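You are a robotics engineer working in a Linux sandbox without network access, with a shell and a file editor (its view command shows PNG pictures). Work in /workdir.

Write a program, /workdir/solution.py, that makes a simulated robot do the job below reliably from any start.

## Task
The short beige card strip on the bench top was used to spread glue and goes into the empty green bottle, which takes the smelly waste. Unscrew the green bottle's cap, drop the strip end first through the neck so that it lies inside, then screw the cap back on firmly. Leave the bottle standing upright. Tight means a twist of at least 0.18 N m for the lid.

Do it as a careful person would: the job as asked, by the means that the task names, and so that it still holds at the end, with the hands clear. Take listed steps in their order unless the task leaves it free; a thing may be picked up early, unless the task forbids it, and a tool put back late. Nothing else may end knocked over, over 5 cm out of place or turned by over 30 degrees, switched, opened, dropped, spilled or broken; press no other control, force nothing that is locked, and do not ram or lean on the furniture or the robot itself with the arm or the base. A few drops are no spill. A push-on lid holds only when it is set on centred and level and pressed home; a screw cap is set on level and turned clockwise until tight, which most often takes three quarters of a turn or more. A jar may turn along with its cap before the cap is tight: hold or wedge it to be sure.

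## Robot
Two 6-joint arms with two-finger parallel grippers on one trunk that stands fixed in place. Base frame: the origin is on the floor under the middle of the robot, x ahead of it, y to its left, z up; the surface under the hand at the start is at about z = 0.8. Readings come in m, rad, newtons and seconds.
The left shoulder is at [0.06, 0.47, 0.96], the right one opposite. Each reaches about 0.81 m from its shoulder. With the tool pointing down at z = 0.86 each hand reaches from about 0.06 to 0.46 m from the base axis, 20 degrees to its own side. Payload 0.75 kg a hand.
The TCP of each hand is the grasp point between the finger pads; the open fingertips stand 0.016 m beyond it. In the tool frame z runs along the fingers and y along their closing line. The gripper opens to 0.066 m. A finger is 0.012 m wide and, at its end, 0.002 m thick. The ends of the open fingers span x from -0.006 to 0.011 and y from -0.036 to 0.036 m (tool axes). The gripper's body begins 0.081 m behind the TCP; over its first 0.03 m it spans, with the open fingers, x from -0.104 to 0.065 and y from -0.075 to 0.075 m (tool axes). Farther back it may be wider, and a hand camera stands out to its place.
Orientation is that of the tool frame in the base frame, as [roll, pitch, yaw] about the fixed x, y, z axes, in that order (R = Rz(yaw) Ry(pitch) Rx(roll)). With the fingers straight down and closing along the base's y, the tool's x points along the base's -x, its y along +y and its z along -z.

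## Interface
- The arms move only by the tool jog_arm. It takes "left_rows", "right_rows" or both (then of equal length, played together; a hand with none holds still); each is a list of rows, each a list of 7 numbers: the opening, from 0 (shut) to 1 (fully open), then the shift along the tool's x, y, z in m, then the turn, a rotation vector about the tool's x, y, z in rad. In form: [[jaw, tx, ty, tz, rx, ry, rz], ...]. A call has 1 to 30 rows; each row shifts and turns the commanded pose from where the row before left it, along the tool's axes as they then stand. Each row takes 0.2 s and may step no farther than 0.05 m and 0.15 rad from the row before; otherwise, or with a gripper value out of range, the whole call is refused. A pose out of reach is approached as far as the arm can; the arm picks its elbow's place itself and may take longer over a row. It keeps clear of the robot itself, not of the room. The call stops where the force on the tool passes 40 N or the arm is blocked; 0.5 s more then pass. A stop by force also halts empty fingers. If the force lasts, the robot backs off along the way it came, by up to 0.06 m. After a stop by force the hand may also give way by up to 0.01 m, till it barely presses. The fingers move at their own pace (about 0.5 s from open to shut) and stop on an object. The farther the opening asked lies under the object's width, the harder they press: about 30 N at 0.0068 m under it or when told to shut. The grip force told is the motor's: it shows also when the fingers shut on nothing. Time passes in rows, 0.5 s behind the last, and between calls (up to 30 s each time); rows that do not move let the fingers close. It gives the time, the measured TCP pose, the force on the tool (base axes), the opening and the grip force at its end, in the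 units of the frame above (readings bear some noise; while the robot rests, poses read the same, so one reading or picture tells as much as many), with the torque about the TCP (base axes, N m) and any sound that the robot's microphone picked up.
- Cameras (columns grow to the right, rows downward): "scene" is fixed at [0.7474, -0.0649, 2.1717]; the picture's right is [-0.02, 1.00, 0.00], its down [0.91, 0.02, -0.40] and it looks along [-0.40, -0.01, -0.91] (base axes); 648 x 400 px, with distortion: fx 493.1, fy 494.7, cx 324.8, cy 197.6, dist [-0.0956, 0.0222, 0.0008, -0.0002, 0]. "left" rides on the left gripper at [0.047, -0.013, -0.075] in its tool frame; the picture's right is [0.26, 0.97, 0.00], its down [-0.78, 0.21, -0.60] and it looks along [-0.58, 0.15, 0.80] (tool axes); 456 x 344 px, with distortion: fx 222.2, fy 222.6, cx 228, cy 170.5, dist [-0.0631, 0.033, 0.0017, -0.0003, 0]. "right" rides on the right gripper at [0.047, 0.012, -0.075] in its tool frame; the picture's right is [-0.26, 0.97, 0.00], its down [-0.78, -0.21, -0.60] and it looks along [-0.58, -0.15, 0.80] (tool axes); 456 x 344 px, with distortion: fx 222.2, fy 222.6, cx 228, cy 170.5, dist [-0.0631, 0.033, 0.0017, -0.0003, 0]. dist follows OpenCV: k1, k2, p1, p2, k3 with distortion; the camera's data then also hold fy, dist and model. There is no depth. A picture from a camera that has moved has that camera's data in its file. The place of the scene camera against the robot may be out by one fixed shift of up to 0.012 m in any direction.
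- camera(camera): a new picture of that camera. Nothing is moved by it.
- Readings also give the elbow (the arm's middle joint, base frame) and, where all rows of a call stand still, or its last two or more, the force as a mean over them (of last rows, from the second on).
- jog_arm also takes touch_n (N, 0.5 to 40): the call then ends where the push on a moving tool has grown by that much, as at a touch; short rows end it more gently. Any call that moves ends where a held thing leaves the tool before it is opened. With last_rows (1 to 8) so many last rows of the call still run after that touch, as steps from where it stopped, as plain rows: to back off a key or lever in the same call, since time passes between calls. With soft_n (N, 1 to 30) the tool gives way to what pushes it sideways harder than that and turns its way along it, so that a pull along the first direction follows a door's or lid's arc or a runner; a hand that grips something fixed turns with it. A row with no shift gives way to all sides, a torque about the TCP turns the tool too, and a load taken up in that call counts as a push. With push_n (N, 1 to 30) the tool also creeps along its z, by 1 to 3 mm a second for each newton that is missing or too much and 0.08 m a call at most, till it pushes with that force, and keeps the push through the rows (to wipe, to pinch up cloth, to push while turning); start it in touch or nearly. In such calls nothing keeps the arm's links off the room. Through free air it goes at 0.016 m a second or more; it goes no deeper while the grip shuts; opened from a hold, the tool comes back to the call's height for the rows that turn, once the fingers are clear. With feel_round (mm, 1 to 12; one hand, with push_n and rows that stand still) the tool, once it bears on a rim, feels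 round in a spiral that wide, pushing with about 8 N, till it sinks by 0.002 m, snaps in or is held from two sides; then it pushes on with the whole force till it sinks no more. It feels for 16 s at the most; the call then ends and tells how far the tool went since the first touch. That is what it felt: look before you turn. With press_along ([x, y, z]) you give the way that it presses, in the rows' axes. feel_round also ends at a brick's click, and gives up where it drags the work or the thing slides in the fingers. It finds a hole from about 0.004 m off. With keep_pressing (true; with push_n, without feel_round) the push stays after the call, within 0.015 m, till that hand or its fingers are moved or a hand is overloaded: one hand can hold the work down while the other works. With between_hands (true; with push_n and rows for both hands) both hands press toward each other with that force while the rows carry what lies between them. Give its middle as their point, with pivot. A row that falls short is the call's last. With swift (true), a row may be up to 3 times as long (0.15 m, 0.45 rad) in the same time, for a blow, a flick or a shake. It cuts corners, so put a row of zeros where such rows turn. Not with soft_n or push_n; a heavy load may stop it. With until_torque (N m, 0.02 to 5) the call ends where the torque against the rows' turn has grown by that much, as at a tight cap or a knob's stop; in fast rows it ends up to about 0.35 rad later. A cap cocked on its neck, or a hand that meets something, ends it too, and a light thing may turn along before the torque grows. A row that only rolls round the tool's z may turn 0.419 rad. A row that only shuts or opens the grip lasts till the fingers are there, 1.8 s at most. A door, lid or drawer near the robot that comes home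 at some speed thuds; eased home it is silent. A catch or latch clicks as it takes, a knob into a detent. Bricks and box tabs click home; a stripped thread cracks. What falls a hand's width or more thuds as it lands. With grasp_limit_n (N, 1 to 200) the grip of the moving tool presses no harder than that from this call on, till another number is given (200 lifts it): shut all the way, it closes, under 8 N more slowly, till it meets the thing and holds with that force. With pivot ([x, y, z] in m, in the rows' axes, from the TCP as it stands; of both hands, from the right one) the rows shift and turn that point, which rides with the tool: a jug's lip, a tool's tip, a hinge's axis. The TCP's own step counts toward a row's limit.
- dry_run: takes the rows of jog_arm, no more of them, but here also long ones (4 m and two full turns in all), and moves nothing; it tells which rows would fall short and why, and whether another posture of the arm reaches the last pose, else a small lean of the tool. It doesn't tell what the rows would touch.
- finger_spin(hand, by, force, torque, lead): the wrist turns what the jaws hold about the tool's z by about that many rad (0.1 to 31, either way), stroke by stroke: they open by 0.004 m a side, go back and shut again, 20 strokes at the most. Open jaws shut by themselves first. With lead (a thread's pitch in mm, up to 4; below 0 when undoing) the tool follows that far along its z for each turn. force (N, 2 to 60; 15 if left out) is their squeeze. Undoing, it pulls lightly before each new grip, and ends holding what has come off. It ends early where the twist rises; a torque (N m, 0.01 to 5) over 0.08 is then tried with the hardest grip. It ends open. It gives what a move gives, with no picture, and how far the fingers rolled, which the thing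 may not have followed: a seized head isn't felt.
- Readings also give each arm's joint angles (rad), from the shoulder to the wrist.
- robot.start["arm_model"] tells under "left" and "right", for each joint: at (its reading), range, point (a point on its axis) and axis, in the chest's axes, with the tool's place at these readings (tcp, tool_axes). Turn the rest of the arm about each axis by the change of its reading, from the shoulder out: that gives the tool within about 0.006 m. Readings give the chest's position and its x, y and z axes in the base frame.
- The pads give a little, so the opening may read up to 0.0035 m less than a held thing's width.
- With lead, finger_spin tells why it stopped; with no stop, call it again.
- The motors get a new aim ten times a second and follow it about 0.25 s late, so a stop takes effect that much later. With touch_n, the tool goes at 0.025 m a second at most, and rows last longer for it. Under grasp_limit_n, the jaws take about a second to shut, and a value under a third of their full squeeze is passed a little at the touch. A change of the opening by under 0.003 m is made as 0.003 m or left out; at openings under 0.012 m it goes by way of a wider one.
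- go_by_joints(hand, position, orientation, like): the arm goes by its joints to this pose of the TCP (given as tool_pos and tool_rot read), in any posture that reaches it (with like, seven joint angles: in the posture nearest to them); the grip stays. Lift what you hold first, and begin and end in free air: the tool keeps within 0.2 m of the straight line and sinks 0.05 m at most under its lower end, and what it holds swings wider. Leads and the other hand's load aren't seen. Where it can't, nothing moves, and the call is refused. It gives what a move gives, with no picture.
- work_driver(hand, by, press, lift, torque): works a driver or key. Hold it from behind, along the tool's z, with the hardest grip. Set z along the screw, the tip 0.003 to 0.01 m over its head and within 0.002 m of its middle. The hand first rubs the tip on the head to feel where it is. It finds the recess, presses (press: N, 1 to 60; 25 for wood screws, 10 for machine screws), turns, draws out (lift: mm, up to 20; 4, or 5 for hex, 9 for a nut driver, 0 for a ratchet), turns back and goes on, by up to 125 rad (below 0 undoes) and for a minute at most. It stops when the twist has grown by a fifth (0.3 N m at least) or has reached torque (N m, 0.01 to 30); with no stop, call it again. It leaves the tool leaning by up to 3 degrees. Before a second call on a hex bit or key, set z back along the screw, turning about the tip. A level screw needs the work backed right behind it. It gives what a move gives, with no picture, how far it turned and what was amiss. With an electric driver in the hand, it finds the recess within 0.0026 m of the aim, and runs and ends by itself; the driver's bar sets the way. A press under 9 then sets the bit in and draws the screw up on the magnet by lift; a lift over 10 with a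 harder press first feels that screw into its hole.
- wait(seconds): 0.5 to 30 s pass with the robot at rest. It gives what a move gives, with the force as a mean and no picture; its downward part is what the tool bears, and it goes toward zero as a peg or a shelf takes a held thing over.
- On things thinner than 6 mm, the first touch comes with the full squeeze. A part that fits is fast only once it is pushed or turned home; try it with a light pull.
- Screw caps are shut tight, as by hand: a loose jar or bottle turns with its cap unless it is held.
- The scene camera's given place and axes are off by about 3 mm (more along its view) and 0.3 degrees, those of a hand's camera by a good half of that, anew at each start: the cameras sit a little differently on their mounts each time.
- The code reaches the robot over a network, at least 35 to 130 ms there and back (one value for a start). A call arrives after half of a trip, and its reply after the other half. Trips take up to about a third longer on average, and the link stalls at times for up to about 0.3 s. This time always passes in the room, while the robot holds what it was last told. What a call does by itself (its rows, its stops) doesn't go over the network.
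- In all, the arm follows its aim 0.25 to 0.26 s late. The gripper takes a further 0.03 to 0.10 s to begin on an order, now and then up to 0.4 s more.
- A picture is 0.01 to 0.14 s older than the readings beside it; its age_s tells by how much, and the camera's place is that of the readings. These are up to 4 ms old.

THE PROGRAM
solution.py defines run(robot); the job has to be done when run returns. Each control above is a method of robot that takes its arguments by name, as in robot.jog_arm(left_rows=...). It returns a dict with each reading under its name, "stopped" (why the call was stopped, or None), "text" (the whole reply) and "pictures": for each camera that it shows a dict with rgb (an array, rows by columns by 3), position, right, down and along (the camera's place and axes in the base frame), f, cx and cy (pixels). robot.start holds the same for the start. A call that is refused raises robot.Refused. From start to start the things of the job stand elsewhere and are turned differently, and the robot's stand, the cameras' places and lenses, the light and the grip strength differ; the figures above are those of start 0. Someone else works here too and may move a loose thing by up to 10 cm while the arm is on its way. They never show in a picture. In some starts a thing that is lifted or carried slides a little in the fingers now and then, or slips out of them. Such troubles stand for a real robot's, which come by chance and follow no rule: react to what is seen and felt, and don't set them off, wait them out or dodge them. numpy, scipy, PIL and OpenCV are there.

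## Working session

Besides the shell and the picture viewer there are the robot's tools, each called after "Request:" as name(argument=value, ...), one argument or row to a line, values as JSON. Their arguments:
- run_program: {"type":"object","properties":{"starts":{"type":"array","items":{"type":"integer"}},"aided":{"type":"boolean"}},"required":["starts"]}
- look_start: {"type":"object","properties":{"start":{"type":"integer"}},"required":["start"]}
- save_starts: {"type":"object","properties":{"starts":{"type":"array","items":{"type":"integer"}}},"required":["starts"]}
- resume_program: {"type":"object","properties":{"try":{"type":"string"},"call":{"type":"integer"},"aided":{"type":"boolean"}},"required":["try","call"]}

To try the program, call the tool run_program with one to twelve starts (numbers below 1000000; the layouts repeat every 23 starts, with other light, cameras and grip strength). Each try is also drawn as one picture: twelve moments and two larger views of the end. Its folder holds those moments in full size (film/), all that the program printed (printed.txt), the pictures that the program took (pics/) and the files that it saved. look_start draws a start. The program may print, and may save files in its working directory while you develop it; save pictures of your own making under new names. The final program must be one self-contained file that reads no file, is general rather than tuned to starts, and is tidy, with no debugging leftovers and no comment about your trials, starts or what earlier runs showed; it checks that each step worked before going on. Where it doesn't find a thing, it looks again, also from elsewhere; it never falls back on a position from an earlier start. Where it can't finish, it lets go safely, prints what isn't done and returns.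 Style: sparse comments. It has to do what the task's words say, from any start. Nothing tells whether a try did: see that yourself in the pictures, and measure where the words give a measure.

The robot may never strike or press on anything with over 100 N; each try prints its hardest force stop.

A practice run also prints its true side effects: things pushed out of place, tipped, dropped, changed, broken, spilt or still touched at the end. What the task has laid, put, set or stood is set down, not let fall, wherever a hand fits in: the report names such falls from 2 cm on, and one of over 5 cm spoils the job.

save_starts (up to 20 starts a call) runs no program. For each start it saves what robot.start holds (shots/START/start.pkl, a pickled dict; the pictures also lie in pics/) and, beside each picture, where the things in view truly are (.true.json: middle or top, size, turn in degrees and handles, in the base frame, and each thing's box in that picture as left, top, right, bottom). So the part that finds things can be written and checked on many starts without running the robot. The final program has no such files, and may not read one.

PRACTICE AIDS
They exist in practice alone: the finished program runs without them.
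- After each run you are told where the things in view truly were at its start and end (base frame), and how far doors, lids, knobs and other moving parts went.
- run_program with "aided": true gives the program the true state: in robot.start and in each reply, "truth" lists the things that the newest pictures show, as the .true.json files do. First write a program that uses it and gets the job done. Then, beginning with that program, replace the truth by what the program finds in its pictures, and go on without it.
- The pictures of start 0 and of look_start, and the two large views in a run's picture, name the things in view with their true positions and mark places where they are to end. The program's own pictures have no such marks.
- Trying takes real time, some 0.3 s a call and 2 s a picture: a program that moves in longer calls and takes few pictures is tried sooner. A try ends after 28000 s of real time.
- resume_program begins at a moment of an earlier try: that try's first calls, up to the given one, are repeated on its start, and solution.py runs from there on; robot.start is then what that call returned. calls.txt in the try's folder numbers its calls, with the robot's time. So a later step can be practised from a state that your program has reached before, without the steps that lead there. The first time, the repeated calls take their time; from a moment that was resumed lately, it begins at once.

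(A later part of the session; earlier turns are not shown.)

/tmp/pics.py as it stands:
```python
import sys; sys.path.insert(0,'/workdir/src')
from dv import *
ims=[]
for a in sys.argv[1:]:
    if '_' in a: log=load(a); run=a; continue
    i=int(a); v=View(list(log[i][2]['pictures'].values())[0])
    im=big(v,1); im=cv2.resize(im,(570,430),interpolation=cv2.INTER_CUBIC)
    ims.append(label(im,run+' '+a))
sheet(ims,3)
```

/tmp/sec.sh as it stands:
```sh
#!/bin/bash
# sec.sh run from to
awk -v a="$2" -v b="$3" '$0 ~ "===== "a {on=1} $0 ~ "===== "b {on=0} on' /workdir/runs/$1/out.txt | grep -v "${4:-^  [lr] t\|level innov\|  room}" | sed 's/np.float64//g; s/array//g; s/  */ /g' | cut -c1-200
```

```bash
cd /workdir/runs; /tmp/sec.sh 033_start31 'drop_strip 0' 'screw_on' '  room' | head -60; python3 /tmp/pics.py 033_start31 65 68 76 79 87 90
```

```text
===== drop_strip 0
 #62 pic scene tle [0.299, 0.114, 0.901] 138 0 rip [0.47, 0.105, 0.801] 108 0 lid [0.356, 0.332, 0.808] -5 0
strip [((0.0), ([0.4728, 0.1143, 0.8 ]), 108), ((14.6), ([0.5582, 0.1066, 0.8 ]), 96)]
plan 5.8 ('left', ([ 0.3 , -0.95, -0. ]), (0.3), 0.66) [0.3 0.125 0.8 ] [0.3 0.125 0.8 ]
 l grip 0.04 0.04 0.1 [0.2681 0.4489 1.132 ]
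 l t122 [0.3446 0.2263 1.0427] err [ 0.6 1.1 -7.3] [ 0.8 0.6 -0.1] F [-9.9 9.5 -5.2] gap 0.04 q [-0.7 0. 1.6 0. 1.5 -0. ]
 #65 pic left tle [0.299, 0.114, 0.901] 138 0 rip [0.47, 0.105, 0.801] 108 0 lid [0.356, 0.332, 0.808] -5 0
left level innov [-1.3 1.7 -0.5] [ 0.3 -0. 0.1] chi 3 [ 0.3 -0.3 -0.1 0.3 -2.1 0.4] [-8. 7.9 -0.4]
strip [((0.0), ([0.4732, 0.1124, 0.8 ]), 108)]
 l t127 [0.3853 0.1597 1.1885] err [-1.1 2.4 1.7] [-0.1 0.2 0.1] F [ 0.4 -1.7 -5.9] gap 0.04 q [-0.7 -0.1 1.5 -0.3 0.9 0.4]
 l t130 [0.4537 0.1503 0.8799] err [ 4.2 -1.8 -1.8] [-0.1 0.1 -0.1] F [ 2.6 -2. 5.5] gap 0.04 q [-0.6 0.4 1.9 -0.7 0.4 0.9]
 #68 pic left tle [0.299, 0.114, 0.901] 138 0 rip [0.47, 0.105, 0.801] 108 0 lid [0.356, 0.332, 0.808] -5 0
left level innov [ 7.5 -33.3 -1.6] [-3.3 3.9 -1.8] chi 164 [-3.5 -2. -1.3 0.3 1.1 -3.6] [ 17.6 15.7 -17.4]
strip [((0.6), ([0.4728, 0.0813, 0.8 ]), 105)]
Setback in drop_strip: the strip is not where it was
===== drop_strip 1
 l grip 0.066 0.066 0.2 [0.4529 0.1271 0.8807]
 l t135 [0.4525 0.1287 0.9641] err [-0.4 1.6 3.5] [ 0. -0.2 0.3] F [ 4.7 -3.2 -5.7] gap 0.066 q [-0.6 0.2 1.7 -0.4 0.6 0.6]
 l t139 [0.2678 0.4468 1.128 ] err [-2.2 -3.2 -2. ] [-0.3 -0.7 -0.4] F [ 9.6 -3.4 6.5] gap 0.066 q [-0.1 -0.5 1.8 -0. 1.9 -0.1]
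 #72 pic scene tle [0.299, 0.114, 0.901] 138 0 rip [0.47, 0.105, 0.801] 108 0 lid [0.356, 0.332, 0.808] -5 0
scene bottle [0.309 0.1275 0.8 ] 1.0
 #73 pic scene tle [0.299, 0.114, 0.901] 138 0 rip [0.47, 0.105, 0.801] 108 0 lid [0.356, 0.332, 0.808] -5 0
strip [((0.0), ([0.4728, 0.1143, 0.8 ]), 108)]
plan 6.5 ('left', ([ 0.3 , -0.95, -0. ]), (0.15), 0.8) [0.309 0.128 0.8 ] [0.309 0.128 0.8 ]
 l grip 0.04 0.04 0.0 [0.2669 0.4477 1.1277]
 l t145 [0.3451 0.2275 1.0473] err [ 1.1 2.2 -2.7] [0.5 0.6 0.1] F [-9.6 9.8 -5.4] gap 0.04 q [-0.7 0. 1.6 0. 1.5 0. ]
 #76 pic left tle [0.299, 0.114, 0.901] 138 0 rip [0.47, 0.105, 0.801] 108 0 lid [0.356, 0.332, 0.808] -5 0
left level innov [-2.3 4.9 -0.2] [ 0.2 -0.5 -0.1] chi 15 [-3.4 -2.1 -1.3 0.5 1.4 -3.5] [ 16.6 16.1 -18.2]
strip [((0.0), ([0.4726, 0.1121, 0.8 ]), 108)]
 l t151 [0.3623 0.1413 1.2109] err [-2.2 1.5 0.8] [ 0.2 -0.2 -0.4] F [ 0.1 -1.2 -6.6] gap 0.04 q [-0.6 -0.1 1.6 -0.6 0.9 0.9]
 l t154 [0.4516 0.1579 0.8777] err [ 1.7 -5. 1.3] [-0.5 -0.1 -0.2] F [ 1.8 -2. 3.7] gap 0.04 q [-0.5 0.3 2. -1.3 0.4 1.7]
 #79 pic left tle [0.299, 0.114, 0.901] 138 0 rip [0.47, 0.105, 0.801] 108 0 lid [0.356, 0.332, 0.808] -5 0
level failed 0.43627373332614966
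strip []
Setback in drop_strip: the strip is not where it was
===== drop_strip 2
 l grip 0.066 0.066 0.1 [0.4511 0.159 0.8765]
 l t159 [0.4512 0.1597 0.9564] err [ 0.1 0.7 -0. ] [ 0.2 -0. 0.2] F [ 0.7 -2.5 -5.7] gap 0.066 q [-0.5 0.2 1.9 -0.8 0.5 1.2]
 l t163 [0.2678 0.4509 1.1273] err [-2.2 0.9 -2.7] [-0.6 -0.7 -0.2] F [ 0.4 -1.9 -8.6] gap 0.066 q [-0.1 -0.5 1.8 -0. 1.9 -0.1]
 #83 pic scene tle [0.299, 0.114, 0.901] 138 0 rip [0.47, 0.105, 0.801] 108 0 lid [0.356, 0.332, 0.808] -5 0
scene bottle [0.309 0.1275 0.8 ] 1.0
 #84 pic scene tle [0.299, 0.114, 0.901] 138 0 rip [0.47, 0.105, 0.801] 108 0 lid [0.356, 0.332, 0.808] -5 0
strip [((0.0), ([0.4728, 0.1143, 0.8 ]), 108)]
plan 7.6 ('left', ([ 0.3 , -0.95, -0. ]), (0.45), 0.52) [0.309 0.128 0.8 ] [0.3 0.1 0.8]
 r grip 0.066 0.0655 0.1 [ 0.2646 -0.4532 1.1339]
 r t172 [ 0.2166 -0.0932 1.0349] err [-0.1 0.8 -5.1] [-0.2 1.1 0.4] F [ -4.8 -13.1 -4.8] gap 0.0655 q [ 1.2 0.1 1.6 0. 1.4 -0. ]
 #87 pic right tle [0.299, 0.114, 0.901] 138 0 rip [0.47, 0.105, 0.801] 108 0 lid [0.356, 0.332, 0.808] -5 0
right level innov [0.1 0.2 0.3] [-0.1 0.1 -0. ] chi 0 [-0.4 0.3 0.1 0.4 2. 0.8] [9. 8.7 0.5]
bottle [0.3058 0.1317 0.8 ] 1.0 [0.3022 0.1242 0.7998] [0.3027 0.1249 1.0028] [-0.2 0.1 -0. ] [0.98 0.98] 250
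 r t176 [ 0.244 -0.0244 1.0011] err [ 1.9 -0.7 1.1] [-0.3 0. -0.2] F [0.6 2.4 6.5] gap 0.0655 q [ 1.2 0.1 1.7 -0. 0.8 0. ]
 #89 pic right tle [0.299, 0.114, 0.901] 138 0 rip [0.47, 0.105, 0.801] 108 0 lid [0.356, 0.332, 0.808] -5 0
right level innov [-0.4 0.3 -0.2] [-0. -0. -0.] chi 0 [-0.4 0.3 0.1 0.4 2. 0.8] [8.8 8.9 0.3]
bottle [0.2989 0.1171 0.8 ] 1.0 [0.3016 0.123 0.8004] [0.3023 0.1237 1.0034] [-0.2 0.2 0. ] [0.95 0.95] 248
 r t182 [0.259 0.0236 0.8938] err [-1.4 2.2 -1.2] [0.1 0.2 0.3] F [0.8 5.3 7.4] gap 0.0655 q [ 1.2 0.5 2.2 0. -1. -0. ]
 #91 pic right tle [0.299, 0.114, 0.901] 138 0 rip [0.47, 0.105, 0.801] 108 0 lid [0.356, 0.332, 0.808] -5 0
bottle [0.3018 0.1274 0.8 ] 0.94 [0.299 0.1229 0.8017] [0.3 0.1234 1.0047] [-0.2 0.3 0. ] [0.92 0.92] 192
 r t183 [0.2731 0.0525 0.8949] err [ 1.7 -1.1 -0.1] [ 0.2 0.1 -0.5] F [ -3.7 -11.3 5.9] gap 0.0655 q [ 1.2 0.5 2.1 0. -0.9 -0. ]
 r t185 [0.271 0.0537 0.8937] err [-0.4 0.2 -1.3] [-0.3 -0.1 0.3] F [-3. -9.6 2.7] gap 0.0655 q [ 1.2 0.5 2.1 0. -0.9 -0. ]
 #94 pic right tle [0.299, 0.114, 0.901] 138 0 rip [0.47, 0.105, 0.801] 108 0 lid [0.356, 0.332, 0.808] -5 0
bottle [0.301 0.1235 0.8 ] 0.9 [0.2988 0.1226 0.8016] [0.2998 0.123 1.0046] [-0.1 0.3 0. ] [0.91 0.91] 188Traceback (most recent call last):
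  File "/tmp/pics.py", line 6, in <module>
    i=int(a); v=View(list(log[i][2]['pictures'].values())[0])
                     ~~~~~~~~~~~~~~~~~~~~~~~~~~~~~~~~~~~~^^^
IndexError: list index out of range
```

View /tmp/m.png

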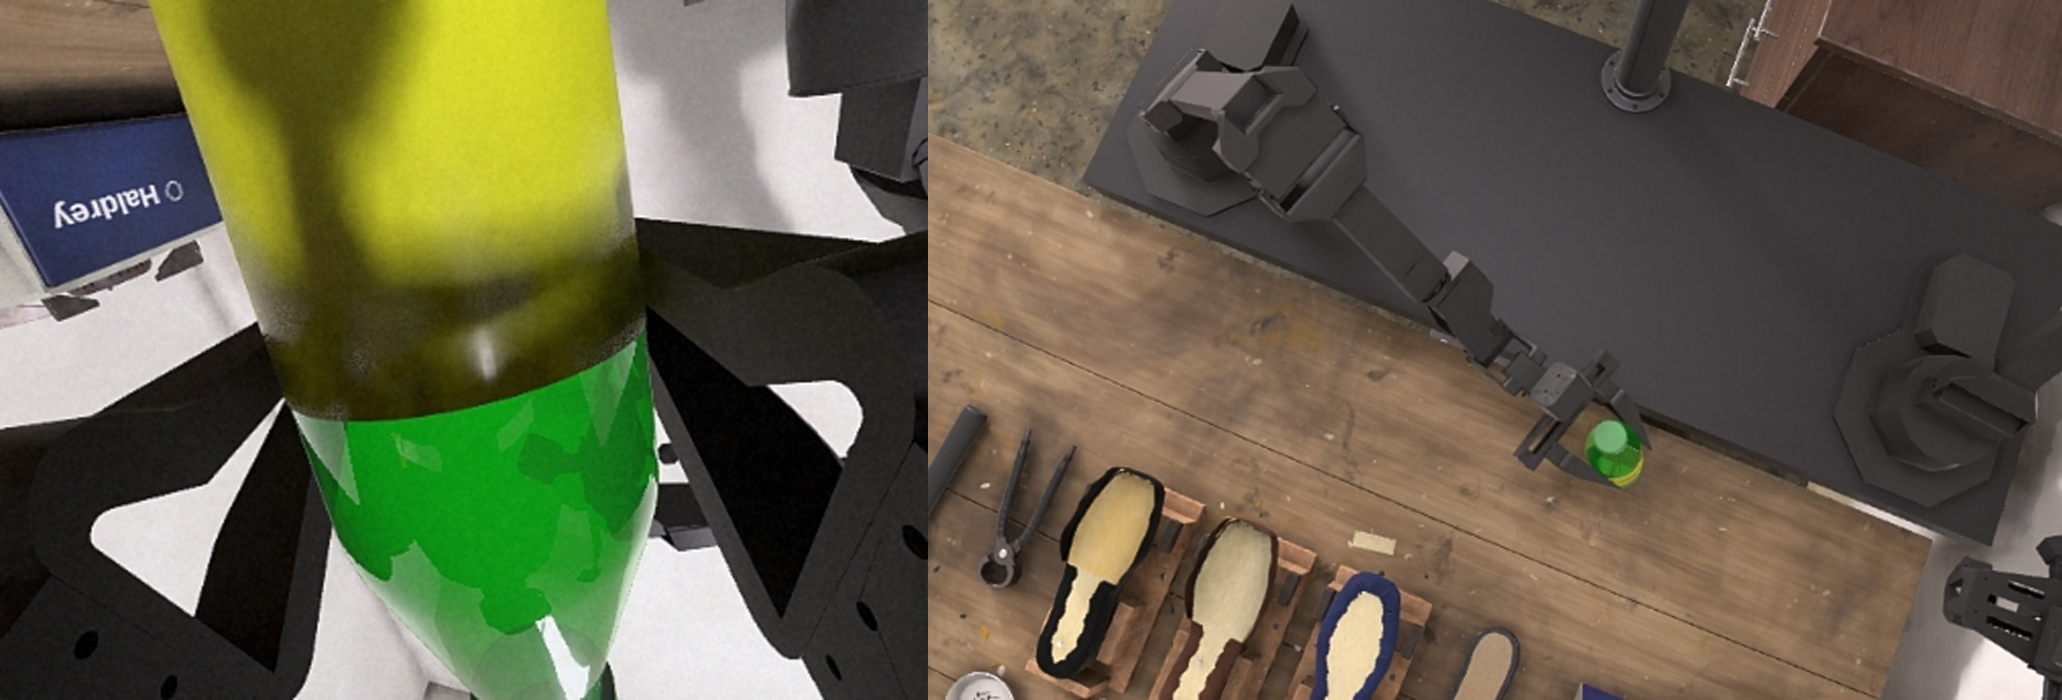

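```bash
cd /workdir/runs; grep -ah "level innov" 033_*/out.txt 027_*/out.txt | sed 's/.*chi \([0-9]*\).*/\1/' | sort -n | awk '{a[NR]=$1} END{print NR, a[int(NR/2)], a[int(NR*.9)], a[int(NR*.97)]; for(i=NR-14;i<=NR;i++) printf "%s ", a[i]; print ""}'; grep -ac "level failed" 033_*/out.txt; grep -a "level innov" 033_*/out.txt | awk -F'chi ' '{split($2,b," "); if (b[1]>14) print $0}' | cut -c1-170; python3 /tmp/pics.py 033_start31 65 68 76 79
```

```text
321 2 10 20
19 19 19 20 20 20 21 22 23 31 38 65 110 149 164 
033_start23/out.txt:0
033_start24/out.txt:0
033_start25/out.txt:0
033_start27/out.txt:0
033_start28/out.txt:0
033_start31/out.txt:1
033_start37/out.txt:0
033_start40/out.txt:0
033_start41/out.txt:0
033_start44/out.txt:0
033_start45/out.txt:0
033_start6/out.txt:0
033_start24/out.txt:right level innov [ 2.8 -5.3  2.5] [0.4 0.1 0. ] chi 19 [-0.9 -0.1 -0.3  1.6 -0.4 -0.6] [ 7.5  2.4 -5.2]
033_start24/out.txt:right level innov [ 1.1 -3.5  3.7] [0.7 0.4 0.3] chi 19 [-0.5 -0.3 -0.3  1.5 -0.4 -0.1] [11.  -0.4 -5. ]
033_start24/out.txt:right level innov [-4.6  3.8 -0.9] [-0.3 -0.1  0.1] chi 22 [-0.2 -0.5 -0.2  1.7  0.  -0.1] [11.1  1.3 -7.8]
033_start24/out.txt:right level innov [ 3.6 -1.4  3.8] [0.2 0.1 0.3] chi 20 [-0.2 -0.7 -0.1  1.6  0.   0.1] [12.9  1.3 -7.7]
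033_start31/out.txt:left level innov [  7.5 -33.3  -1.6] [-3.3  3.9 -1.8] chi 164 [-3.5 -2.  -1.3  0.3  1.1 -3.6] [ 17.6  15.7 -17.4]
033_start31/out.txt:left level innov [-2.3  4.9 -0.2] [ 0.2 -0.5 -0.1] chi 15 [-3.4 -2.1 -1.3  0.5  1.4 -3.5] [ 16.6  16.1 -18.2]
033_start31/out.txt:left level innov [-4.2 12.8 -2.9] [ 1.1 -1.1  0.8] chi 110 [-2.  -1.7 -0.9  0.8  1.  -2.1] [  7.9  13.9 -15.2]
033_start31/out.txt:left level innov [ -8.9 -13.6   3.8] [ 2.5  1.  -2. ] chi 149 [-1.3 -0.2 -0.7  0.4 -1.3 -0.9] [-0.4 12.3 -3.5]
033_start31/out.txt:left level innov [-4.4  3.4 -0.5] [ 0.1 -0.2  0.2] chi 17 [-1.1 -0.4 -0.4  0.6 -1.3 -0.9] [-1.9 11.6 -3.1]
033_start31/out.txt:left level innov [ 1.6 -3.5  1. ] [-0.3  0.5 -0. ] chi 15 [-1.  -0.4 -0.4  0.3 -1.6 -0.8] [-1.9 11.  -2.9]
033_start40/out.txt:left level innov [-2.9 -6.4  0.4] [-0.2 -0.1 -0.1] chi 19 [ 0.2  0.2 -0.   1.8  0.4  2.6] [-1.4 -5.6  1.6]
033_start40/out.txt:left level innov [-4.2 -2.2  2.5] [-0.4  0.4 -0.2] chi 21 [-0.4  0.2  0.3  1.8  0.3  2. ] [ 0.4 -3.9  3.1]
033_start41/out.txt:left level innov [ 7.7 -3.1 -0.1] [0.1 0.  0. ] chi 20 [ 0.7 -0.2 -0.2 -4.2  0.7 -2.1] [0.  2.8 2.2]
033_start41/out.txt:left level innov [ 3.7 -3.5  0.4] [-0.3 -0.1  0.1] chi 16 [ 2.1 -0.8  0.2 -4.3  0.9 -0.7] [-8.7 -8.6 -0.7]
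033_start45/out.txt:right level innov [-0.9 -4.7 -4. ] [-0.5  0.1  0.2] chi 23 [-0.8 -0.1  0.5  1.5 -0.7 -1.7] [-4.3  7.2  0.8]
```

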